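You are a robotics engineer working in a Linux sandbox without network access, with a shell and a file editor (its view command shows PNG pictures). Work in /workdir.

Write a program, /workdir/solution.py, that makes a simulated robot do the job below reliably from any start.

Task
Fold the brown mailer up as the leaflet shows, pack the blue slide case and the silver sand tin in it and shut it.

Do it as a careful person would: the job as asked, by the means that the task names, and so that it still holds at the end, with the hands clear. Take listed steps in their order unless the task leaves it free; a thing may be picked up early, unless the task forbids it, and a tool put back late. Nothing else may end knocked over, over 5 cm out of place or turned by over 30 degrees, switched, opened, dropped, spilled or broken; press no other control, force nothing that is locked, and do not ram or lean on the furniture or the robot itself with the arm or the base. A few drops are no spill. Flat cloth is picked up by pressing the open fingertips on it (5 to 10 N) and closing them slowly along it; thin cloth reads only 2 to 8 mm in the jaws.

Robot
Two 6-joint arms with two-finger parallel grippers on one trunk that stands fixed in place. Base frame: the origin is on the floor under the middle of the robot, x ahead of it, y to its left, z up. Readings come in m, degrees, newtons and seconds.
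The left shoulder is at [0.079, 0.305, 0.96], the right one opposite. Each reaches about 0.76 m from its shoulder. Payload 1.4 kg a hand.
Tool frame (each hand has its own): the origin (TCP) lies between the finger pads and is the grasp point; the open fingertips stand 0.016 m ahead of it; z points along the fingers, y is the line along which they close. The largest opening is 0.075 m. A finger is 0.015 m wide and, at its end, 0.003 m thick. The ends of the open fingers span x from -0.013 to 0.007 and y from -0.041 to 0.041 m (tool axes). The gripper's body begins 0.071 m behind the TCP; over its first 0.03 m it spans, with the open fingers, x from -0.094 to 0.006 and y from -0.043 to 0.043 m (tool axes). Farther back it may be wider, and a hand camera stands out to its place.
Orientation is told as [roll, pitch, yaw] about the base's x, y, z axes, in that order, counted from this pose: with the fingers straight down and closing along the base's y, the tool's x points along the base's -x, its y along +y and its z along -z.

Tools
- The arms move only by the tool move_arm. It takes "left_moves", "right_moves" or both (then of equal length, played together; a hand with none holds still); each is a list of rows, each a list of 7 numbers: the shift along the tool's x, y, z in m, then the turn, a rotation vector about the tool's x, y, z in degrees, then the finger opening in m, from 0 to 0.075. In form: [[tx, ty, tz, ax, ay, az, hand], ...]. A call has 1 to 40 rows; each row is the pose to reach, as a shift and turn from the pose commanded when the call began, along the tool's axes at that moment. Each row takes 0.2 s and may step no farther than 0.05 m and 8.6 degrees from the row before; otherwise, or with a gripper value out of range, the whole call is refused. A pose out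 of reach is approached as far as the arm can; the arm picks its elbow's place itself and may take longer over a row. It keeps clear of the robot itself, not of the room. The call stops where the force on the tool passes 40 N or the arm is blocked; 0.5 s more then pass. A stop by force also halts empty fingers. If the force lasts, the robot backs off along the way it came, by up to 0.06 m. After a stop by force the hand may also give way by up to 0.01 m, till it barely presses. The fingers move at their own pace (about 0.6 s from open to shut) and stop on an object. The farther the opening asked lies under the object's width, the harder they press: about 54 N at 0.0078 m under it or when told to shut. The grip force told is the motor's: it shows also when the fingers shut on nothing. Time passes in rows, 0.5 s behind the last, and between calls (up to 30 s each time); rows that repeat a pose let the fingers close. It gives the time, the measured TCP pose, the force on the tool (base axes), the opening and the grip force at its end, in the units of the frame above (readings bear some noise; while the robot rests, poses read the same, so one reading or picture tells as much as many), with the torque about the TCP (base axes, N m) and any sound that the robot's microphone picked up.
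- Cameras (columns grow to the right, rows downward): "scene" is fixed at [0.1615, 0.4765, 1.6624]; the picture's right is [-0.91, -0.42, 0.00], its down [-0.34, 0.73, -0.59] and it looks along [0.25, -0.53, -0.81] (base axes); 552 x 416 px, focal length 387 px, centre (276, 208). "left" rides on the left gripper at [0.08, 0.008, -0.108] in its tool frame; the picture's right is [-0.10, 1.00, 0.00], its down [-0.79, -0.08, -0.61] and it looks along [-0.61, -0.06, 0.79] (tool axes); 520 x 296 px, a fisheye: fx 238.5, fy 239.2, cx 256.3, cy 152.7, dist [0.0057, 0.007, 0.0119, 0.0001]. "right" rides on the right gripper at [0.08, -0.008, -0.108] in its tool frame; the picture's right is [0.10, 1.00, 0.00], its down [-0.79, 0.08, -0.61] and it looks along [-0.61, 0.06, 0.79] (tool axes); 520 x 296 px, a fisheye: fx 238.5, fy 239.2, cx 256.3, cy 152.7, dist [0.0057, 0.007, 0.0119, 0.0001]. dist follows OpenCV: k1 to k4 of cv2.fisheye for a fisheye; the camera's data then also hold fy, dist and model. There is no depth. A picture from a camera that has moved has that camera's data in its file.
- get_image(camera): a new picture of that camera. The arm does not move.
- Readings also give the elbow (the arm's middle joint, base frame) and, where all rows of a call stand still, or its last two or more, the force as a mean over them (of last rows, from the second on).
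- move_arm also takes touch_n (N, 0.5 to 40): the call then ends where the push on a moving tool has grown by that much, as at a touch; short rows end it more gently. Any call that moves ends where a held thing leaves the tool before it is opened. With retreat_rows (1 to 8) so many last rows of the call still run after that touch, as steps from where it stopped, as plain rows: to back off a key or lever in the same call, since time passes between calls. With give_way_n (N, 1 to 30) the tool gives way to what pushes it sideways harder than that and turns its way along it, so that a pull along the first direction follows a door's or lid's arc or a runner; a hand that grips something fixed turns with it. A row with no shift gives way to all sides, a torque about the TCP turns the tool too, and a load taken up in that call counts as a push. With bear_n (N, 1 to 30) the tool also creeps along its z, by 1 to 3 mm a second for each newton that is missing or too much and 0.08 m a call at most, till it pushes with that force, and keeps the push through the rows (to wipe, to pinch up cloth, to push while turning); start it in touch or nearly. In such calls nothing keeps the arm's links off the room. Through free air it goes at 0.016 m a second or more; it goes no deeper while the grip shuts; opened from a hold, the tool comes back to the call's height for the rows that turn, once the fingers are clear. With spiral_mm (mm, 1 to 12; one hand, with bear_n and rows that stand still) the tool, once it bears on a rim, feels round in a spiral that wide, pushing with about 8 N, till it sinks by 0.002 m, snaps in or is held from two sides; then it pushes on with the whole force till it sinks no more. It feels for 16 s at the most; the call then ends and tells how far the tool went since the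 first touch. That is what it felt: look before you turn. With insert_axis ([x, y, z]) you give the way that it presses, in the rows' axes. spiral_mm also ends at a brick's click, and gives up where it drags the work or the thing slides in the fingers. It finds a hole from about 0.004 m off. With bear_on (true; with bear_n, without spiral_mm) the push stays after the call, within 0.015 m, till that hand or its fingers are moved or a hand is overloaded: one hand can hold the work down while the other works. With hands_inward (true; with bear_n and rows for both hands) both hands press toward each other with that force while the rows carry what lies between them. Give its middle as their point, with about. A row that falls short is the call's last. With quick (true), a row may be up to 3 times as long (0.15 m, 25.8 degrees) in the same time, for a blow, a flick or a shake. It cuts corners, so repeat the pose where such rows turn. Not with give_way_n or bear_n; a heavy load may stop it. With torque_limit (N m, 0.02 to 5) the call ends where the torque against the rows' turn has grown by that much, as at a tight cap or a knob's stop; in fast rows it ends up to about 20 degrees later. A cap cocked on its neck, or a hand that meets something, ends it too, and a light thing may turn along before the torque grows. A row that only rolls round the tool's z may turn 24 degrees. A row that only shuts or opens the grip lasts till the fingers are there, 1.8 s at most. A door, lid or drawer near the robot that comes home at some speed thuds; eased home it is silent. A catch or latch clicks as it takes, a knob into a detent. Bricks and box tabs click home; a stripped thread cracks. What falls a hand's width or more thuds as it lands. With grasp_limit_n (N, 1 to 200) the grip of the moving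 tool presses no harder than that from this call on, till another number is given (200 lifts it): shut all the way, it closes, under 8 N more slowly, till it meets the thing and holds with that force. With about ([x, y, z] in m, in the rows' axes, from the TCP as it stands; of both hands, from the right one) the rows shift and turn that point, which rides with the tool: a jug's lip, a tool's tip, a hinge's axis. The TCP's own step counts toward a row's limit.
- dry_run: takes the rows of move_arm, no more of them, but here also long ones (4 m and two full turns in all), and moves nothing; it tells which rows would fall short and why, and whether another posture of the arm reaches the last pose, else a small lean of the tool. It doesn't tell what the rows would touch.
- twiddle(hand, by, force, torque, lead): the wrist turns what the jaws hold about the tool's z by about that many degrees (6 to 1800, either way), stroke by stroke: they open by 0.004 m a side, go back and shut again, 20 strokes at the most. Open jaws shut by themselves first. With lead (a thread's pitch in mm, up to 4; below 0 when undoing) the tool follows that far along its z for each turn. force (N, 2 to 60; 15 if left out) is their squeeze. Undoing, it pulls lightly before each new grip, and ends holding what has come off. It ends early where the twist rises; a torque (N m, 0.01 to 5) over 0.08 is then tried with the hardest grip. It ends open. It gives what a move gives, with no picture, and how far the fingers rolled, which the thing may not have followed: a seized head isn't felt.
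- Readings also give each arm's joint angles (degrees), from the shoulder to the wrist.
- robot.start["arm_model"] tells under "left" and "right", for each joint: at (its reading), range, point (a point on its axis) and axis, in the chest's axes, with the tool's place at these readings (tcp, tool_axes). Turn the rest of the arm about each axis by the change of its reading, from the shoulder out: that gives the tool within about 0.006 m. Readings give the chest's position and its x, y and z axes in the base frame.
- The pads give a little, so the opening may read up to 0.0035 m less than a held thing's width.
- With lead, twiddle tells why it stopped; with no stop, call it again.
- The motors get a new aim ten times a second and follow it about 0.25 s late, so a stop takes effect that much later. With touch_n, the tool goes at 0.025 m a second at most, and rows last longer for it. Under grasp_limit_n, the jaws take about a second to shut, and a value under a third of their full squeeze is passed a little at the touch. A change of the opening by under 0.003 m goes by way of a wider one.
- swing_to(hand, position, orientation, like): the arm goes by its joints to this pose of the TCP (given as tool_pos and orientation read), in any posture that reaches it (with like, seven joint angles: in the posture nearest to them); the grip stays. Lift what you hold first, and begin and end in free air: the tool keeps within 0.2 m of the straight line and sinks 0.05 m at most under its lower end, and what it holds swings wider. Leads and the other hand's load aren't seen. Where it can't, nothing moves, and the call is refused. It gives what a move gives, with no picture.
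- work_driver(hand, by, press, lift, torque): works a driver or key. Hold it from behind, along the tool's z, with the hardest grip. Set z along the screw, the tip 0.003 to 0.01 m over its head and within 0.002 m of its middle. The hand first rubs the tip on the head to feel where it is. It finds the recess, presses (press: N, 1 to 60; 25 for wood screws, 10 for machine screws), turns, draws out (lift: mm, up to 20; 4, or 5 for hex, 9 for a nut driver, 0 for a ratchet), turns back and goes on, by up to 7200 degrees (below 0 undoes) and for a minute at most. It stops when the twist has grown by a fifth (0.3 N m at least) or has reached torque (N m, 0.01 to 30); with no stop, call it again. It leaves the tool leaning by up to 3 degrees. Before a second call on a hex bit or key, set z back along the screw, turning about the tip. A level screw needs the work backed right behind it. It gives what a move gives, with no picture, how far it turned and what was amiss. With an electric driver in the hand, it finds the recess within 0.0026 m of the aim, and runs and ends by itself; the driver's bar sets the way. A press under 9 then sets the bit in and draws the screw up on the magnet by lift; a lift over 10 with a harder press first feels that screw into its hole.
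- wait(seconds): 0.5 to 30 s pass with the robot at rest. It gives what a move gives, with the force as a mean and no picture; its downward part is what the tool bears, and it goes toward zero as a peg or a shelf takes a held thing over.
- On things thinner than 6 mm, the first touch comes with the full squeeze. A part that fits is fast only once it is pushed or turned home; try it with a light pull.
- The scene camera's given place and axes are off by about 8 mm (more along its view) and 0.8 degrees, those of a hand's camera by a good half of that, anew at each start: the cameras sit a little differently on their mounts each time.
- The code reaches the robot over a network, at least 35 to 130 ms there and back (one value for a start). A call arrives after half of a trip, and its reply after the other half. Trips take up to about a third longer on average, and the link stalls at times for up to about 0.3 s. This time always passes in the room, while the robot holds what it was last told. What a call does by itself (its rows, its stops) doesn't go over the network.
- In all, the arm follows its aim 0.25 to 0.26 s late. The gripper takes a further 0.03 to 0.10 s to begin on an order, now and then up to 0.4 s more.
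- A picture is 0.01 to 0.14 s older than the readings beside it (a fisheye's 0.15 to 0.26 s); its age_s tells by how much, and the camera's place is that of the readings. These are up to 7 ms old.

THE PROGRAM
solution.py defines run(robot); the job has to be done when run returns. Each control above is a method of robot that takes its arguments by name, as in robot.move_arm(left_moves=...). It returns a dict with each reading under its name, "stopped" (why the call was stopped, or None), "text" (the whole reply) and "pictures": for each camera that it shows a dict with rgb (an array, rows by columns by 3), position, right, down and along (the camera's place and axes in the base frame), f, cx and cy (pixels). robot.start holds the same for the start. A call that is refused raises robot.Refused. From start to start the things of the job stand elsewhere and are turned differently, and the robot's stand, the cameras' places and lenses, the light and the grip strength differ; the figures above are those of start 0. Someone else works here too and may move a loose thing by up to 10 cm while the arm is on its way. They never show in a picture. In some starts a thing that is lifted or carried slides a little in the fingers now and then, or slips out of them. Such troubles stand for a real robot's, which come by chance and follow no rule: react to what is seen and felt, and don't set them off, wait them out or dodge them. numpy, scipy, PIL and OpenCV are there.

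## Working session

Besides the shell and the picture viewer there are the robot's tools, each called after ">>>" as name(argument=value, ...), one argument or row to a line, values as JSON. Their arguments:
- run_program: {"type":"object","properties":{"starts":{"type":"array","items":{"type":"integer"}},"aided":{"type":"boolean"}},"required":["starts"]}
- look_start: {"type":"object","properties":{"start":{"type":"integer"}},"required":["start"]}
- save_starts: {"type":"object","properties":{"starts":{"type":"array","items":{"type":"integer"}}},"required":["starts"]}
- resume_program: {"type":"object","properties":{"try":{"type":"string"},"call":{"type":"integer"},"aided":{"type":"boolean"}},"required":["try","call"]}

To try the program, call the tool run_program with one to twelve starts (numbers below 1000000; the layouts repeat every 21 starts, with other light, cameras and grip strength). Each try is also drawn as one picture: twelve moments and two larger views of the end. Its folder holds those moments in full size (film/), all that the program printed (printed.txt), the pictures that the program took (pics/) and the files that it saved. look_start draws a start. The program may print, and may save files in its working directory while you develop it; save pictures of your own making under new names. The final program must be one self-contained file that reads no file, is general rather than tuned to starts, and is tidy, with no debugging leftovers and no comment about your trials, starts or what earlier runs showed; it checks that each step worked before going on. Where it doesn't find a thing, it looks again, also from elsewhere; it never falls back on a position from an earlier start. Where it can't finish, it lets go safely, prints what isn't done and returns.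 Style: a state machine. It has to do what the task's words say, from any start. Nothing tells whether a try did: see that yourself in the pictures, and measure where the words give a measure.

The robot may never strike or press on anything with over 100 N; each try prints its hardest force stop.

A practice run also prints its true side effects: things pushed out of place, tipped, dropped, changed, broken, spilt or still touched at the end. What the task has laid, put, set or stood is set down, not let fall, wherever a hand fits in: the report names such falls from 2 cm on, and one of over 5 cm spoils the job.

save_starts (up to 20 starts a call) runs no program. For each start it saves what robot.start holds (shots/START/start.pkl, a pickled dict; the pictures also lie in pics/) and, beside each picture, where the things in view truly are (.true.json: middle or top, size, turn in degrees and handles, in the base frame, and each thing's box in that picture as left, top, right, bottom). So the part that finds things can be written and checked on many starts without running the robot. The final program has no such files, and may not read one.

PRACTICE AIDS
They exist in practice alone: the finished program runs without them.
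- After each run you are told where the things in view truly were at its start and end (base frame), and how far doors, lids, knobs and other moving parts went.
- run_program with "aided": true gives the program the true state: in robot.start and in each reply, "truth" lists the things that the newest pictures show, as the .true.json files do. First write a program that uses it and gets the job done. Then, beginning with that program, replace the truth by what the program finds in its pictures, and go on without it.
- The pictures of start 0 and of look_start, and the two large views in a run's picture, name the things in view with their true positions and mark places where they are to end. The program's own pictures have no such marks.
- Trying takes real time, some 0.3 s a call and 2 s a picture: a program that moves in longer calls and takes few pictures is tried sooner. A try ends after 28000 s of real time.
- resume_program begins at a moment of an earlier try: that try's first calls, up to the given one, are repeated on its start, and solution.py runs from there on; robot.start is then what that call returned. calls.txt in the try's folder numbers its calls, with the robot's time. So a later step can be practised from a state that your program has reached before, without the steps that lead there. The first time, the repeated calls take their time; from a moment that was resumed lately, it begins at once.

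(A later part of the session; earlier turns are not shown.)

```bash
cd /workdir; cat src/i_lid.py src/j_plan.py; cat dev/x1.py
```

```text
    # ------------------------------------------------------------ lid
    def lean(self):
        return self.mailer.angles['back'] + self.mailer.angles['lid'] - 90

    def fold_wing(self, side):
        """One hand pinches the lid while the other sweeps a wing nearly flat onto it, so that it springs back to square."""
        holder, hand, name = HANDS[side < 0], HANDS[side > 0], 'wing' + '-+'[side > 0]
        upto, self.guesses = 158 + 4 * self.tries['fold_wing', side], [{name: angle} for angle in (0, 30, 60, 90)]

        def grasp():
            return self.spot('lid', -48 * side, 200)[0], rotv([1, 0, 0], self.lean()) @ aim(90 - 90 * side, 45, 180)

        def axes(angle):
            return aim(90 + side * np.interp(angle, [0, 160], [78, 35]), 55, 180)

        def at(angle):
            point, normal = self.spot(name, 121 * side, 178, 0, **{name: angle})
            force = normal * np.clip(28 + 0.5 * angle, 0, max(1.7 * angle, 0)) / 44
            return self.bear(hand, point, normal, axes(angle), force), self.way(holder, held, R, -force - UP)

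        def sweep(angles, **options):
            ways = [at(angle) for angle in angles]
            self.move({hand: [way[0] for way in ways], holder: [way[1] for way in ways]}, step=15, **options)

        held, R = grasp()
        self.fly(holder, self.way(holder, held + [-85 * side, 3, 32], R, grip=OPEN))
        self.see(holder)
        self.fly(hand, self.way(hand, self.spot(name, 140 * side, 182, -28)[0], axes(0), grip=0))
        self.see(hand)
        held, R = grasp()
        self.go(holder, self.way(holder, held + [-22 * side, 3, 28], R), self.way(holder, held, R), step=20)
        self.go(holder, *[self.way(holder, held, R, grip=w) for w in (45, 25, 12, 0)], hold=3, loose=True)
        self.say('pinched', holder)
        self.go(hand, self.way(hand, self.spot(name, 121 * side, 178, -16)[0], axes(0)), step=15)
        for part in (range(0, 61, 10), range(70, 121, 10), range(130, upto, 8)):
            sweep(part)
            self.say('sweep', hand, holder)
        sweep([upto], hold=8)
        self.say('swept', hand, holder)
        sweep([145, 130, 115, 100, 85])
        self.go(hand, self.way(hand, self.spot(name, 130 * side, 178, -30, **{name: 85})[0], axes(85)), hold=1)
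        self.let_go(holder, (-22 * side, 3, 28), 50)
        self.go(holder, self.way(holder, held + [-85 * side, 3, 32], R))
        self.unsure(3, 2, lid=(0, 3), tuck=(12, 5), **{name: (95, 8)})
        self.see(hand)
        self.see(holder)
        self.guesses = []

    def hold_wall(self, side, force=13.0):
        """Press a side wall down, near its front end; returns what makes the command that also withstands a push."""
        hand, place, at = HANDS[side > 0], np.array([87 * side, -22, 66]), np.array([-4.0, 0, 16])
        R = max((aim(90 + 90 * side + turn, 42, 0) for turn in (0, -10, 10, -20, 20)), key=lambda R: min(self.posture(hand, place, R)[1], 12))
        self.fly(hand, self.way(hand, place + [25 * side, 0, 29], R, grip=0, at=at))
        self.see(hand)
        self.settle(hand, place + 5 * UP, R, at=at, step=15)
        self.go(hand, self.way(hand, place, R, at=at), self.way(hand, place, R, -force * UP, at=at), step=5)
        self.say('holding', hand, at=at)
        return lambda push: self.way(hand, place, R, -force * UP - push * [0.6, 0.6, 0], at=at)

    def bend_tuck(self, side=1):
        hand, self.guesses = HANDS[side > 0], [{'tuck': 15}, {'tuck': 45}]

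        def at(tuck, lid=0.0, back=0.0, grip=None):
            lid += self.mailer.angles['lid']
            R = rotv([1, 0, 0], self.mailer.angles['back'] - 90 + lid + tuck) @ aim(90 + 90 * side, 45, 180)
            push = np.clip(2.6 * (tuck - 15), 0, 43 + 0.78 * tuck) / 105
            return self.way(hand, self.spot('tuck', 42 * side, 246, tuck=tuck, lid=lid)[0] - back * R[:, 2], R, (0, push, 0), grip)

        self.hold_wall(-side)
        self.fly(hand, at(self.mailer.angles['tuck'], back=70, grip=OPEN))
        self.see(hand)
        start = self.mailer.angles['tuck']
        self.go(hand, at(start), step=20)
        self.go(hand, *[at(start, grip=w) for w in (45, 25, 12, 0)], hold=3, loose=True)
        self.say('pinched', hand)
        self.go(hand, *[at(a, -a / 9) for a in range(25, 91, 8)], turn=5, hold=5)
        self.say('bent', hand)
        self.go(hand, *[at(a, -a / 18) for a in range(80, 44, -9)], turn=5)
        R = self.pose(hand)[1]
        self.let_go(hand, -65 * R[:, 2], 20)
        self.unsure(1.5, 1, lid=(0, 3), tuck=(45, 8))
        self.see(hand)
        self.lift(OTHER[hand], 25)
        for hand in HANDS:
            self.rest(hand)

    def tuck_clearance(self, tuck):
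        """How far inside the front wall the tuck's edge passes as the lid comes down."""
        edges = np.array([self.spot('tuck', 0, 279.5, 0, lid=lid, tuck=tuck)[0] for lid in range(85, 25, -6)])
        return np.interp(65, edges[:, 2], edges[:, 1]) + 52.6

    def close(self, side=1):
        """The open fingers straddle the crease between lid and tuck, bend the tuck in behind the front wall and bring the lid down."""
        hand, holder, rest = HANDS[side > 0], HANDS[side < 0], dict(self.mailer.angles)
        x, corner, level = -40 * side, np.array([7.0, 0, 16]), 180 - rest['back']
        self.guesses = [{'lid': lid, 'tuck': tuck} for lid, tuck in ((5, 48), (20, 62), (40, 60), (level - 35, 65), (level - 14, 88), (level, 88))]
        brace = self.hold_wall(-side, 17)

        def axes(roll):
            return rotv([1, 0, 0], roll) @ aim(90 + 90 * side, 40, 180)

        def straddle(lean, tuck, gap=0.0):
            """Place, axes, force and opening with one fingertip on the tuck and the other on the lid, or behind it."""
            lid = lean + 90 - rest['back']
            (on_lid, inward), (on_tuck, normal) = (self.spot(name, x, y, -gap, lid=lid, tuck=tuck) for name, y in (('lid', 190), ('tuck', 256)))
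            roll = max(lean + tuck / 2 - 90, np.interp(lean, [5, 32], [5, -25]))
            back = rotv([1, 0, 0], roll) @ [0, 1, 0]
            opening = np.clip((on_lid - on_tuck) @ inward / min(back @ inward, -0.05), 25, OPEN)
            moments = [np.clip(2.6 * (angle - rest[name]), 0, 44 + 0.8 * angle) for name, angle in (('lid', lid), ('tuck', tuck))]
            push = moments[1] / 34
            force = push * normal + inward * (moments[0] - push * (34 + 104.7 * np.cos(np.radians(tuck)))) / 95
            return on_tuck + back * opening / 2, axes(roll), force * (gap == 0), opening

        def on_lid(lean, roll, opening, force):
            point, inward = self.spot('lid', x, 186, 0, lid=lean + 90 - self.mailer.angles['back'])
            return point - rotv([1, 0, 0], roll) @ [0, opening / 2, 0], axes(roll), force * inward, opening

        def play(steps, **options):
            self.move({hand: [self.way(hand, *step, at=corner) for step in steps], holder: [brace(step[2]) for step in steps]}, loose=True, **options)

        def sweep(*stops):
            stops = [told, *stops]
            play([straddle(*stop) for a, b in zip(stops, stops[1:]) for stop in np.linspace(a, b, int(np.abs(b - a).max() / 3.5) + 2)[1:]], hold=1)
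            return stops[-1]

        self.fly(hand, self.way(hand, *straddle(self.lean(), rest['tuck'], 28), at=corner))
        self.see(hand)
        told, rest = np.array([self.lean(), self.mailer.angles['tuck']]), dict(self.mailer.angles)
        self.go(hand, self.way(hand, *straddle(*told, 5), at=corner), step=10)
        told = seen = sweep(*np.maximum(told, [[20, told[1] + 8], [32, 64], [40, 82]]))
        for attempt in range(5):
            self.say('close', hand, holder, at=corner)
            self.unsure(1, 0.7, back=(87, 3), lid=(seen[0] + 3, 6), tuck=(seen[1], 7))
            self.see(holder)
            seen = np.array([self.lean(), self.mailer.angles['tuck']])
            needed = next((tuck for tuck in range(100, 118) if self.tuck_clearance(tuck) > 3.5), 118)
            self.say('seen %s needed %d told %s' % (seen, needed, told))
            if seen[1] > needed - 3:
                break
            step = np.clip([48, needed] - seen, [-6, 0], [10, 16])
            told, seen = sweep(told + step), seen + step
        else:
            raise Trouble('the tuck does not bend in')
        told = sweep(told + [58 - seen[0], 1], told + [65 - seen[0], 0])
        self.say('in', hand, holder, at=corner)
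        _, _, _, opening = straddle(*told)
        roll = told[0] + told[1] / 2 - 90
        play([on_lid(*stop) for stop in ((68, roll - 8, opening + 8, 1.5), (72, 8, 56, 1.5), (78, -4, 62, 2), (84, -12, 62, 2), (90, -16, 62, 2.5))], step=5, turn=4, hold=8)
        self.say('pressed', hand, holder, at=corner)
        self.lift(hand, 70)
        self.lift(holder, 70)
        self.unsure(1.5, 1, lid=(level, 6), tuck=(88, 4))
        self.inspect()
        self.shut = self.lean() > 84 and self.mailer.angles['tuck'] > 75
        self.say('end lean %.0f %s' % (self.lean(), {k: round(self.mailer.angles[k]) for k in ('back', 'lid', 'tuck')}))

    # ------------------------------------------------------------ the state machine
    def next_state(self):
        """The first step that is not done, by what has been seen and heard."""
        angles = self.mailer.angles
        if len(self.items) < len(SIZE):
            return 'survey',
        if not self.locked and (angles['front'] < 70 or angles['back'] < 62):
            if angles['front'] < 25 and not (self.laid_out() and all(map(self.at_hand, SIZE))):
                return 'lay_out',
            return ('scoop_tuck',) if angles['tuck'] < 7 else ('raise_walls',)
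        if abs(wrap(self.mailer.yaw + 90)) > 30:
            return 'turn_box',
        for side in (1, -1):
            if side not in self.locked:
                return 'build_side', side
        for name in (TIN, CASE):
            if name not in self.packed:
                return 'pack', name
        if self.shut:
            return 'done',
        for side in (1, -1):
            if angles['wing' + '-+'[side > 0]] < 87 and self.lean() < 20:
                return 'fold_wing', side
        return ('bend_tuck',) if angles['tuck'] < 32 else ('close',)

    def withdraw(self):
        """Let go of whatever is held and take both hands away."""
        hands = sorted(HANDS, key=lambda hand: self.reading[hand + '_grasp_force'] > 3 and self.opening(hand) > 1)
        for action, hand in itertools.product((self.back_off, self.rest), hands):
            with contextlib.suppress(Trouble, self.robot.Refused):
                action(hand)

    def back_off(self, hand):
        """Take the fingers off the card: steep ones straight up, slanting ones back along their length."""
        p, R = self.read_pose(hand)
        opening = min(self.opening(hand) + 14, OPEN) if self.opening(hand) > 1 else 0
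        if self.clearance(hand, self.joints(hand), opening, self.obstacles(hand)) > 30:
            return
        self.go(hand, (p, R, opening), hold=3, loose=True, grasp_limit_n=200)
        for away in (UP, 0.15 * UP - R[:, 2])[::1 if R[2, 2] < -0.74 else -1]:
            with contextlib.suppress(Trouble):
                return self.go(hand, (p + 10 * away, R, None), (p + 70 * away, R, None), step=15, loose=True)

    def inspect(self):
        """Find the mailer afresh with both hands' cameras, and tell which of the guesses at its creases holds."""
        views = []
        for hand in HANDS:
            self.rest(hand)
        for hand in HANDS:
            with contextlib.suppress(Trouble):
                self.fly(hand, (*forward(hand, self.viewpoints(hand, 1)[0])[:2], OPEN))
            views.append(self.picture(hand))
            self.rest(hand)
        if self.recognise(views, self.guesses or [{}]) < 0.5:
            found, _ = search_mailer(self.belief.corrected(views[0])[0], self.mailer, np.arange(-60, 61, 4))
            self.belief.assume(PLACE, [found.x, found.y, found.yaw], [8, 8, 4])
            if self.recognise(views, self.guesses or [{}]) < 0.5:
                raise Trouble('the mailer is not in sight')
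        self.guesses = []

    def recover(self):
        self.withdraw()
        if self.table is not None:
            self.unsure(8, 4)
            self.inspect()

    def work(self):
        state = self.next_state()
        while state != ('done',) and self.tries[state] < TRIES.get(state[0], 3):
            self.tries[state] += 1
            try:
                getattr(self, state[0])(*state[1:])
                state = self.next_state()
                self.save('%d' % self.robot.n + '_'.join(map(str, state)).replace(' ', ''))
            except (Trouble, self.robot.Refused) as trouble:
                self.say('TROUBLE %s' % trouble)
                print(f'{state[0]}: {trouble}')
                state = 'recover',
        self.withdraw()
        print('The mailer is folded up, packed and shut.' if self.shut else f'Not done: {", ".join(self.undone())}.')

    def undone(self):
        folding = [] if len(self.locked) == 2 else ['the mailer is not folded up']
        return folding + [f'the {name} is not packed' for name in SIZE if name not in self.packed] + ['the lid is not shut']
def exp(j):
    def res(tag):
        out=[]
        for h in HANDS:
            p,R=j.read_pose(h); c=j.command[h]
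            out.append('%s dp%s dr%s F%s'%(h[0],p-c[0],turn_of(R@c[1].T),j.reading[h+'_force']))
        builtins.print(tag,'t=%.1f'%j.reading['time'],*out)
    def tour(tag):
        for x,y,z,t in ((430,120,860,0),(300,420,930,0),(480,300,880,40)):
            j.move({h:[(np.array([x,y*SIDE[h]*1.+60*SIDE[h],z]),aim(0,t,180),None)] for h in HANDS},hold=1); res(tag)
    def sync(h):
        p,R,_=j.command[h]
        o=Rot.from_matrix(R@np.diag([-1.,1,-1])).as_euler('xyz',degrees=True)
        j.reading=j.robot.swing_to(hand=h,position=(p/1000).tolist(),orientation=o.tolist(),like=j.reading[h+'_joint angles'])
    for h in HANDS: j.rest(h)
    tour('raw')
    for h in HANDS: sync(h); res('sync')
    builtins.print(j.reading['text'][:300].replace('\n',' ; '))
    tour('synced')
    for h in HANDS: j.rest(h)
    for y,z,t in ((-363,780,32),(-363,830,32),(-150,780,32),(-150,850,32),(-363,760,0),(-150,760,0),(-150,800,0),(-480,780,32)):
        R=aim(0,t,180); p0,R0,_=j.command['right']; xs=np.arange(380,180,-8)
        rows=[np.r_[(np.array([x,y,z])-p0)@R0/1000,turn_of(R0.T@R),0.075].tolist() for x in xs]
        r=j.robot.dry_run(right_moves=rows); m=re.search(r'row (\d+)',r['text'])
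        x=xs[int(m.group(1))-1] if m else xs[-1]; q,mg=inverse('right',np.array([x,y,z]),R); c=hull_points(75)@R.T+[x,y,z]
        builtins.print(y,z,t,'x',x,'margin %.0f trunk %.0f'%(mg,off_trunk('right',q,75)),c[c[:,0].argmin()],r['text'][:140].replace('\n',' ; '))
    for h in HANDS: sync(h)
    P={h:np.array([430,430.*SIDE[h],790]) for h in HANDS}; R=aim(0,0,180)
    P['right'][1]=-330
    j.move({h:[(P[h],R,0)] for h in HANDS},hold=2); res('low')
    try: j.move({'left':[(P['left']-46*UP,R,0)],'right':[(P['right']-30*UP,R,0),(P['right']-80*UP,R,0)]},step=8,hold=2)
    except Trouble as e: builtins.print(e)
    res('stopped'); j.wait(1); res('later')
    j.move({h:[(P[h],R,0)] for h in HANDS},hold=2); res('up')
    tour('after')
```

```bash
cd /workdir; cat src/f_job.py; cat src/a_head.py
```

```text
# ---------------------------------------------------------------- the job
SIGHT = np.array([-0.55, 0.0, 0.835])
CAMERA = np.array([80.0, 0.0, -108.0])


BLANK = np.vstack(PANEL_POINTS)
PRESS_SPOTS = [(side * x, y) for x, y in ((190, 0), (122, 0), (112, -82), (112, 82), (106, 174), (35, -88), (35, 250)) for side in (-1, 1)]
PLAIN = {CASE: 0.3, TIN: 0.38}
PACKING_TILT = 32
TRIES = {'lay_out': 10, 'build_side': 5, 'pack': 6, 'recover': 12}


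class Job(Rig):
    def __init__(self, robot):
        super().__init__(robot)
        self.items, self.table, self.foot, self.path = {}, None, None, None
        self.locked, self.packed, self.shut = set(), {}, False
        self.guesses, self.tries = [], collections.Counter()

    def local(self, x, y, z):
        """A place over the table, in the mailer's frame."""
        return (np.array([x, y, TABLE + z]) - self.mailer.origin) @ self.mailer.axes

    def heading(self, azimuth, tilt, roll):
        """Tool axes in the mailer's frame for an azimuth of the robot's."""
        return aim(azimuth - self.mailer.yaw, tilt, roll)

    def survey(self):
        for hand in HANDS:
            self.grip(hand, OPEN)
        for hand in sorted(HANDS, key=lambda hand: -abs(self.read_pose(hand)[0][1])):
            self.rest(hand)
        view = self.picture('scene')
        found, match = search_mailer(view, Mailer(400, 0, 0), np.arange(0, 360, 4))
        self.belief = Belief()
        self.belief.mean[PLACE] = found.x, found.y, found.yaw
        if self.belief.observe(view) < 0.5:
            raise Trouble('the mailer is not in sight')
        self.mailer, views = self.belief.mailer(), [view]
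        for hand in HANDS:
            seen = 0
            for q in self.viewpoints(hand):
                self.fly(hand, (*forward(hand, q)[:2], None))
                seen += self.look(hand, search=seen < 2) > 0.6
                views.append(self.view)
            self.rest(hand)
            if seen < 3:
                raise Trouble(f'the {hand} camera does not find the mailer')
        views = [self.belief.corrected(view)[0] for view in views]
        self.table, self.others['leaflet'] = table_and_leaflet(views)
        self.foot = self.others['leaflet'][:, 0].min()
        for name in SIZE:
            if not any(self.notice(name, view) for view in views):
                self.seek(name)

    def viewpoints(self, hand, count=5):
        """Postures as unlike as can be from which a hand's camera overlooks the mailer, the highest first."""
        obstacles, options = self.obstacles(hand), []
        for azimuth, tilt, roll, distance in itertools.product((0, 30, 60, 90), (0, 20, 40, 60), range(0, 360, 45), (270, 330)):
            R = self.heading(-SIDE[hand] * azimuth, tilt, roll)
            eye = np.array([0, 30, 0]) - R @ SIGHT * distance
            q, margin = self.posture(hand, eye, R, CAMERA)
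            if margin > 6 and q[2] < 155 and eye[2] > 170 and (self.mailer.axes @ eye)[0] < 40 and self.clearance(hand, q, OPEN, obstacles) > 45:
                options.append((eye[2], q))
        if not options:
            raise Trouble(f'the {hand} camera does not get over the mailer')
        chosen = [max(options, key=lambda option: option[0])[1]]
        while len(chosen) < count:
            chosen.append(max((q for _, q in options), key=lambda q: np.linalg.norm((q - chosen) * [2, 2, 2, 1, 1, 0.6], axis=1).min()))
        return chosen[:1] + sorted(chosen[1:], key=lambda q: q[5] * np.sign(chosen[0][5]), reverse=True)


    # ------------------------------------------------------------ the things to pack
    def notice(self, name, view, near=None):
        """Find an item in a view, anywhere on the table or near a place, and note where it lies."""
        middle, half = (self.table.mean(0), np.diff(self.table, axis=0)[0] / 2) if near is None else (near[:2], (130, 130))
        score, pose = find_item(view, name, middle, half)
        if score < PLAIN[name] + 0.05 * (near is None):
            return False
        self.lay(name, pose)
        return True

    def lay(self, name, pose):
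        top = np.mgrid[-0.5:0.5:7j, -0.5:0.5:5j, 1:2].reshape(3, -1).T
        top = top[np.hypot(top[:, 0], top[:, 1]) < 0.51] if name == TIN else top
        self.items[name], self.others[name] = pose, top * SIZE[name] @ rotv(UP, pose[2]).T + [*pose[:2], TABLE]

    def spy(self, name, camera, near=None):
        self.look(camera)
        return self.notice(name, self.belief.corrected(self.view)[0], near)

    def seek(self, name):
        for hand in HANDS:
            self.rest(hand)
        if self.spy(name, 'scene'):
            return
        for azimuth, hand in itertools.product((0, -45, 45, -80), HANDS):
            self.rest(hand, azimuth * SIDE[hand])
            if self.spy(name, hand):
                return
        raise Trouble(f'the {name} is not in sight')

    def hand_for(self, name):
        """The nearer hand, the azimuth from its shoulder to the item, and the distance."""
        x, y, _ = self.items[name]
        hand = HANDS[int(y < 0)]
        x, y, _ = np.array([x, y, 0]) - MIRROR[hand] @ SHOULDER
        return hand, np.degrees(np.arctan2(y, x)), np.hypot(x, y)

    def grasp_for(self, name, tilts):
        """The azimuth and tilt with which the nearer hand can best take an item, or None."""
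        (hand, radial, _), (x, y, yaw) = self.hand_for(name), self.items[name]
        obstacles = self.obstacles(hand, but=name)
        turns = [wrap(yaw - radial + half) for half in (0, 180)] if name == CASE else np.arange(-90, 91, 15)
        for tilt, turn in itertools.product(tilts, sorted(turns, key=abs)):
            R = self.heading(radial + turn, tilt, 180)
            postures = [self.posture(hand, self.local(x, y, z), R) for z in (4, 80)]
            if all(margin > 3 and self.clearance(hand, q, OPEN, obstacles, TABLE - 20) > 8 for q, margin in postures):
                return radial + turn, tilt
        return None

    def take(self, name, tilts):
        """Grip an item; returns the hand and its azimuth and tilt, or None where no grasp with these tilts is at hand."""
        for _ in range(5):
            (hand, _, _), before, grasp = self.hand_for(name), self.items[name], self.grasp_for(name, tilts)
            if grasp is None:
                return None
            R = self.heading(*grasp, 180)
            self.fly(hand, self.way(hand, self.local(*before[:2], 80), R, grip=OPEN))
            if not self.spy(name, hand, before):
                self.seek(name)
                continue
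            x, y, yaw = self.items[name]
            twist = wrap(yaw - grasp[0], 180) * (name == CASE)
            if np.hypot(x - before[0], y - before[1]) > 15 or abs(twist) > 8:
                continue
            grasp = grasp[0] + twist, grasp[1]
            R = self.heading(*grasp, 180)
            self.go(hand, self.way(hand, self.local(x, y, 32), R), step=20)
            if self.spy(name, hand, before) and np.hypot(*(self.items[name][:2] - [x, y])) > 8:
                continue
            self.settle(hand, self.local(x, y, 4), R, step=12)
            self.grip(hand, 0, grasp_limit_n=30)
            self.say('took', hand)
            if -5 < self.opening(hand) - SIZE[name][1] < 3:
                del self.others[name]
                return hand, *grasp
            self.grip(hand, OPEN, loose=True, grasp_limit_n=200)
            self.lift(hand, 70)
        raise Trouble(f'the {name} does not come between the fingers')

    def bring(self, name, hand, stops):
        """Carry the held item through stops (place in the mailer's frame, azimuth, tilt), set it down at the last and open."""
        steps = [step for a, b in zip(stops, stops[1:]) for step in np.linspace(a, b, int(np.abs(np.subtract(b, a)).max() / 25) + 2)[1:]]
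        ways = [self.way(hand, step[:3], self.heading(*step[3:], 180)) for step in steps]
        place, R = steps[-1][:3], self.heading(*steps[-1][3:], 180)
        self.guesses = []
        try:
            self.go(hand, *ways[:-1], step=26)
            if self.opening(hand) < SIZE[name][1] - 8:
                raise Trouble(f'the {name} has slipped out')
        except Trouble:
            self.put_back(name, hand, ways)
            raise
        self.say('carried', hand)
        shift = self.settle(hand, place + 12 * UP, R, step=10)
        self.go(hand, self.way(hand, place + shift - 2 * UP, R), step=5, hold=1)
        self.say('down', hand)
        self.grip(hand, SIZE[name][1] + 7, hold=2, grasp_limit_n=200)
        self.lay(name, np.r_[(self.mailer.origin + self.mailer.axes @ place)[:2], steps[-1][3]])

    def put_back(self, name, hand, ways):
        """After a mishap on the way: carry the item back if it is still held, else note where it has left the fingers."""
        here = self.read_pose(hand)[0]
        if self.opening(hand) > SIZE[name][1] - 8 and self.reading[hand + '_grasp_force'] > 3:
            nearest = np.argmin([np.linalg.norm(way[0] - here) for way in ways])
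            self.go(hand, *ways[nearest::-1], (ways[0][0] - 16 * UP, *ways[0][1:]), step=12, hold=1, loose=True)
        self.lay(name, np.r_[(self.mailer.origin + self.mailer.axes @ self.pose(hand)[0])[:2], self.items[name][2]])

    def in_the_way(self, x, y, radius):
        if np.hypot((x - self.path[-1][0]) / (250 + radius), y / (295 + radius)) < 1:
            return True
        return any(cdist([[x, y]], (BLANK @ rotv(UP, pose[2]).T)[:, :2] + pose[:2]).min() < radius + 20 for pose in self.path)

    def berth(self, name, hand):
        """A free place beside the work, on a hand's side."""
        low, high = self.table
        places = itertools.product(range(300, 520, 20), SIDE[hand] * np.arange(340, 540, 20))
        for x, y in sorted(places, key=lambda place: np.hypot(place[0] - 400, abs(place[1]) - 400)):
            crowded = any(np.hypot(x - pose[0], y - pose[1]) < 130 for other, pose in self.items.items() if other != name)
            if x > low[0] + 80 and low[1] + 70 < y < high[1] - 70 and not crowded and not self.in_the_way(x, y, 45):
                return x, y
        raise Trouble(f'there is no free place for the {name}')

    def draw_near(self, name):
        """Slide an item that lies too far off for a grasp toward the arm: the tin nipped at its near side, the case pressed on top."""
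        hand, radial, _ = self.hand_for(name)
        press = 5.0 * (name == CASE)

        def spot(height, short):
            return np.r_[self.items[name][:2], height] - short * unit(radial)

        for tilt, height, short in ((20, 20, 0), (30, 20, 0), (40, 20, 0), (45, 20, 10)) if press else ((46, 7, 0), (48, 9, 5), (50, 11, 10), (52, 12, 17)):
            R = self.heading(radial, tilt, 180)
            if self.posture(hand, self.local(*spot(height, short)), R)[1] > 4:
                break
        self.fly(hand, self.way(hand, self.local(*spot(125, 55)), R, grip=OPEN))
        if not self.spy(name, hand, self.items[name]):
            return self.seek(name)
        start, obstacles = spot(height, short), self.obstacles(hand, but=name)[:, :2]

        def track(turn):
            return start - np.outer(np.arange(15, 125, 15), unit(radial + turn))

        turn = max(range(-60, 61, 15), key=lambda turn: min(cdist(track(turn)[:, :2], obstacles).min(), 60) - abs(turn) / 10)
        force = -(press * UP + (0.5 + 0.5 * press) * unit(radial + turn)) @ self.mailer.axes
        self.go(hand, self.way(hand, self.local(*spot(height + 20, short + 15)), R, grip=0 if press else OPEN), step=15, hold=2)
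        self.go(hand, self.way(hand, self.local(*start), R), self.way(hand, self.local(*start), R, -press * UP), step=5)
        self.grip(hand, 0, grasp_limit_n=12, loose=True)
        self.say('nipped', hand)
        self.go(hand, *[self.way(hand, self.local(*place), R, force) for place in track(turn)], step=12, hold=1, loose=True)
        self.say('drawn', hand)
        self.grip(hand, 0 if press else OPEN, grasp_limit_n=200, loose=True)
        self.lift(hand, 70)
        self.lay(name, np.r_[track(turn)[-1, :2], self.items[name][2]])
        self.grip(hand, OPEN)
        if not self.spy(name, hand, self.items[name]):
            self.seek(name)

    def park(self, name):
        """Set an item down beside the work, turned so that it is easy to take."""
        for _ in range(4):
            held = self.take(name, (0, 20, 32, 40))
            if held:
                hand, azimuth, tilt = held
                start, goal = self.items[name][:2], self.berth(name, hand)
                self.bring(name, hand, [(*self.local(*place, z), turn, tilt) for place, z, turn in
                                        ((start, 4, azimuth), (start, 35, azimuth), (goal, 35, 0), (goal, 4, 0))])
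                return self.lift(hand, 70)
            self.draw_near(name)
        raise Trouble(f'the {name} is out of reach')

    def at_hand(self, name):
        x, y, _ = self.items[name]
        return abs(y) > 200 and not self.in_the_way(x, y, SIZE[name][0] / 2) and self.grasp_for(name, [PACKING_TILT]) is not None

    def pack(self, name):
        """Take an item from the table and set it down in the box, beside the other one."""
        if np.hypot(*self.local(*self.items[name][:2], 0)[:2]) < 110 and self.find_inside(name):
            return
        held = self.take(name, [PACKING_TILT]) if abs(self.items[name][1]) > 180 else None
        if held is None:
            return self.park(name)
        hand, azimuth, tilt = held
        x = next((np.clip(other - 54 * np.sign(other), -40, 40) for other in self.packed.values()), 24)
        start, ahead = self.local(*self.items[name][:2], 4), wrap(self.mailer.yaw + 90)
        beside = np.sign(start[0]) * min(abs(start[0]), 200)
        self.bring(name, hand, [(*start, azimuth, tilt), (*start + 35 * UP, azimuth, tilt), (beside, -70, 90, ahead, tilt), (x, -70, 90, ahead, tilt),
                                (x, -8, 88, ahead, tilt), (x, 3, 50, ahead, tilt), (x, 4, 7, ahead, tilt)])
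        R = self.pose(hand)[1]
        self.go(hand, *[self.way(hand, np.array([x, y, z]), R) for y, z in ((2, 32), (-20, 75), (-75, 110))], step=15, hold=1)
        self.unsure(1, 0.5)
        if not self.find_inside(name, hand):
            raise Trouble(f'the {name} is not seen in the box')

    def find_inside(self, name, first='right'):
        for hand in (first, OTHER[first]):
            self.overlook(hand)
            score, pose = find_item(self.belief.corrected(self.view)[0], name, self.mailer.origin[:2], (36, 60), TABLE + CARD)
            self.say('inside %.2f %s' % (score, self.local(*pose[:2], 0)))
            self.rest(hand)
            if score > PLAIN[name] - 0.05:
                self.packed[name] = self.local(*pose[:2], 0)[0]
                self.others.pop(name, None)
                return True
        return False

    def overlook(self, hand):
        """Look into the box from above a side wall."""
        side = -SIDE[hand]
        self.fly(hand, self.way(hand, (65 * side, -12, 115), aim(90 + 90 * side, 0, 180), grip=OPEN))
        self.see(hand)

    # ------------------------------------------------------------ laying the blank out
    def course(self, yaw):
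        """Poses through which the flat blank gets to its work place, with the lid to one side, clear of the leaflet."""
        start = self.belief.mean[PLACE]
        goal = np.array([min(self.foot - 252, 440), -50 * unit(yaw)[0], start[2] + wrap(yaw - start[2])])
        poses = np.linspace(start, goal, int(np.abs((goal - start) * [1, 1, 3]).max() / 12) + 3)
        for pose in poses[1:-1]:
            extent = (BLANK @ rotv(UP, pose[2]).T)[:, 0]
            pose[0] = min(max(pose[0], self.table[0, 0] - 125 - extent.min()), self.foot - 22 - extent.max())
        return poses

    def clear(self):
        for name in SIZE:
            if not self.at_hand(name):
                self.park(name)
                self.rest(self.hand_for(name)[0])

    def track(self, hand, spot, poses):
        """Where a hand presses on a spot of the blank at each pose (in the mailer's present frame), its axes, and how well that suits."""
        places = np.array([pose[:2] + (rotv(UP, pose[2]) @ [*spot, 0])[:2] for pose in poses])
        inset, (x, y) = places[:, 0].min() - self.table[0, 0] - 15, places.mean(0) - (MIRROR[hand] @ SHOULDER)[:2]
        places, options = np.array([self.local(*place, CARD) for place in places]), []
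        # Upright fingers are best: tilted ones dig in when they are pushed ahead.
        for tilt, roll in itertools.product((3, 8, 14, 22), (0, 45, 90)):
            R = self.heading(np.degrees(np.arctan2(y, x)), tilt, 180 - SIDE[hand] * roll)
            postures = [self.posture(hand, place, R) for place in places[[0, len(places) // 2, -1]]]
            margin = min(15, *[min(margin, off_trunk(hand, q, 0) - 35) for q, margin in postures])
            options.append((places, R, min(margin, inset) - tilt / 3 - roll / 90))
            if margin == 15:
                break
        return max(options, key=lambda option: option[2])

    def drag(self):
        """Slide the blank along a stretch of its course, with the shut fingertips of both hands pressed on flaps far apart."""
        poses = self.path[:len(self.path) // 2 + 1] if abs(self.path[-1, 2] - self.path[0, 2]) > 50 else self.path
        across = {spot: np.array([(rotv(UP, pose[2]) @ [*spot, 0])[1] for pose in poses]) for spot in PRESS_SPOTS}
        pairs = {(a, b): (across[a] - across[b]).min() for a, b in itertools.permutations(PRESS_SPOTS, 2)}
        track = functools.cache(lambda hand, spot: self.track(hand, spot, poses))
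        pairs = sorted((pair for pair in pairs if pairs[pair] > 215),
                       key=lambda pair: -min(track(*press)[2] for press in zip(HANDS, pair)) - min(pairs[pair], 320) / 15)
        spots = dict(zip(HANDS, pairs[max(self.tries['recover', ] - 1, 0) % 3]))
        before = self.belief.mean[PLACE].copy()
        for hand in HANDS:
            places, R, _ = track(hand, spots[hand])
            self.fly(hand, self.way(hand, places[0] + 60 * UP, R, grip=0))
            if self.look(hand) < 0.45 or np.abs(self.belief.mean[PLACE] - before).max() > 12:
                raise Trouble('the mailer is not where it was')
        tracks, load = {hand: self.track(hand, spots[hand], poses)[:2] for hand in HANDS}, 9.0
        self.say('spots %s' % spots)
        self.move({hand: [self.way(hand, places[0] + height * UP, R, -force * UP) for height, force in ((34, 0), (8, 0), (4, 0), (0, 0), (0, 3), (0, load))]
                   for hand, (places, R) in tracks.items()}, step=30)
        self.say('pressed', *HANDS)
        pulls = {hand: [0.6 * load * step / (np.linalg.norm(step) + 0.5) for step in np.gradient(places, axis=0)] for hand, (places, _) in tracks.items()}
        extra, last = {hand: np.zeros(3) for hand in HANDS}, len(poses) - 1
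        for first in range(0, last + 3, 3):
            for hand, (places, _) in tracks.items():
                lag = places[min(first, last)] - self.pose(hand)[0]
                extra[hand] = np.clip(extra[hand] + [0.12 * lag[0], 0.12 * lag[1], -0.7 * (load + self.force(hand)[2])], [-3, -3, -4], [3, 3, 8])
            steps = np.minimum(np.arange(first + 1, first + 4), last)
            self.move({hand: [self.way(hand, places[i], R, pulls[hand][i] + extra[hand] - load * UP) for i in steps] for hand, (places, R) in tracks.items()})
            self.say('drag %s %s' % (self.reading['left_force'], self.reading['right_force']), *HANDS)
        self.belief.mean[PLACE] = poses[-1]
        self.unsure(8, 4)
        self.say('dragged', *HANDS)
        for hand in HANDS:
            self.lift(hand, 110)
        for hand in HANDS:
            self.look(hand, search=hand == 'left')

    def laid_out(self):
        self.path = min((self.course(0), self.course(180)), key=lambda path: abs(path[-1, 2] - path[0, 2]))
        return (np.abs(self.path[-1] - self.path[0]) < [14, 25, 4.5]).all()

    def lay_out(self):
        """Clear the items away from the work and slide the blank to its place."""
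        self.clear()
        if not self.laid_out():
            self.drag()
        if self.laid_out():
            for hand in HANDS:
                self.rest(hand)


"""Fold the brown mailer, pack the slide case and the sand tin in it and shut it.

Lengths are in mm, angles in degrees and forces in N; only the calls to the robot use metres.
"""
import collections
import contextlib
import copy
import functools
import itertools
import re

import cv2
import numpy as np
from scipy import ndimage
from scipy.spatial.distance import cdist
from scipy.spatial.transform import Rotation as Rot

TABLE = 740.0
UP = np.array([0.0, 0.0, 1.0])
HANDS = ('left', 'right')
SIDE = {'left': 1, 'right': -1}
OTHER = {'left': 'right', 'right': 'left'}


class Trouble(Exception):
    """A step that can't be carried out as things stand."""


# ---------------------------------------------------------------- geometry
def turn_by(vector):
    return Rot.from_rotvec(np.radians(vector)).as_matrix()


def turn_of(R):
    return np.degrees(Rot.from_matrix(R).as_rotvec())


def rotv(axis, angle):
    return turn_by(np.asarray(axis, float) * angle / np.linalg.norm(axis))


def unit(azimuth):
    return np.array([np.cos(np.radians(azimuth)), np.sin(np.radians(azimuth)), 0.0])


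def wrap(angle, period=360):
    return (angle + period / 2) % period - period / 2


def aim(azimuth, tilt, roll):
    """Tool axes: fingers tilted from straight down toward an azimuth; roll 0 has the camera above, 90 to the left."""
    return rotv(UP, azimuth) @ rotv([0, 1, 0], -tilt) @ rotv(UP, roll) @ np.diag([1.0, -1.0, -1.0])


# ---------------------------------------------------------------- the arms
RANGES = np.array([[-148, 173], [-88, 118], [2, 175], [-88, 88], [2, 178], [-118, 118]], float)
STIFFNESS = np.array([180.0, 220.0, 180.0, 11.0, 10.5, 11.0]) * 1000    # N mm per radian
MIRROR = {'right': np.eye(3), 'left': np.diag([1.0, -1.0, 1.0])}
SHOULDER = np.array([60.0, -300.0, 960.0])
WRIST = np.array([-44.0, 0.0, -166.3])
UPPER_ARM, FOREARM, WRIST_LINK, ELBOW_KINK = 264.0, 252.2, 74.0, 13.75
TIP = np.array([1.0, 0.0, 16.0])
OPEN = 75.0


def inverse(hand, p, R):
    """Joint angles for a pose of the TCP, and how far they stay from their limits (below 0: out of reach)."""
    M = MIRROR[hand]
    p, R = M @ p, M @ R @ M
    w = p + R @ WRIST - SHOULDER
    swing = np.degrees(np.arctan2(w[1], w[0]))
    ahead, z = unit(swing), R[:, 2]
    pitch = np.arctan2(z @ ahead, z[2]) % (2 * np.pi)
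    r, h = w @ ahead - 20 - WRIST_LINK * np.sin(pitch), w[2] - WRIST_LINK * np.cos(pitch)
    bend = np.arccos(np.clip((r * r + h * h - UPPER_ARM ** 2 - FOREARM ** 2) / (2 * UPPER_ARM * FOREARM), -1, 1))
    lift = np.arctan2(r, h) - np.arctan2(FOREARM * np.sin(bend), UPPER_ARM + FOREARM * np.cos(bend))
    elbow = bend + np.radians(ELBOW_KINK)
    x0 = np.cos(pitch) * ahead - np.sin(pitch) * UP
    q = np.r_[swing, np.degrees([lift, elbow, pitch - lift - elbow, np.arccos(np.clip(z @ unit(swing + 90), -1, 1)),
                                 np.arctan2(np.cross(x0, R[:, 0]) @ z, x0 @ R[:, 0])])]
    return q, min((q - RANGES[:, 0]).min(), (RANGES[:, 1] - q).min(), UPPER_ARM + FOREARM - np.hypot(r, h))


def skeleton(q):
    """The right arm's shoulder, elbow, cuff and wrist, and the axis of the wrist's side joint."""
    def direction(angle):
        return np.sin(np.radians(angle)) * unit(q[0]) + np.cos(np.radians(angle)) * UP

    shoulder = SHOULDER + 20 * unit(q[0])
    elbow = shoulder + UPPER_ARM * direction(q[1])
    cuff = elbow + FOREARM * direction(q[1] + q[2] - ELBOW_KINK)
    return shoulder, elbow, cuff, cuff + WRIST_LINK * direction(q[1:4].sum()), direction(q[1:4].sum() + 90)


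def forward(hand, q):
    """The TCP's place, the tool's axes, and the Jacobian (mm and radians per radian)."""
    shoulder, elbow, cuff, wrist, x0 = skeleton(q)
    across = unit(q[0] + 90)
    z = rotv(x0, q[4] - 90) @ (wrist - cuff) / WRIST_LINK
    x = rotv(z, q[5]) @ x0
    R = np.column_stack([x, np.cross(z, x), z])
    p = wrist - R @ WRIST
    axes = np.array([UP, across, across, across, x0, z])
    sweep = np.cross(axes, p - np.array([SHOULDER, shoulder, elbow, cuff, wrist, wrist]))
    M = MIRROR[hand]
    return M @ p, M @ R @ M, np.vstack([M @ sweep.T, np.linalg.det(M) * M @ axes.T])


def leverage(hand, q, at):
    """Joint torques (N mm) for each newton that the tool's point `at` exerts."""
    _, R, J = forward(hand, q)
    return J[:3].T + np.cross(J[3:].T, R @ at)
```

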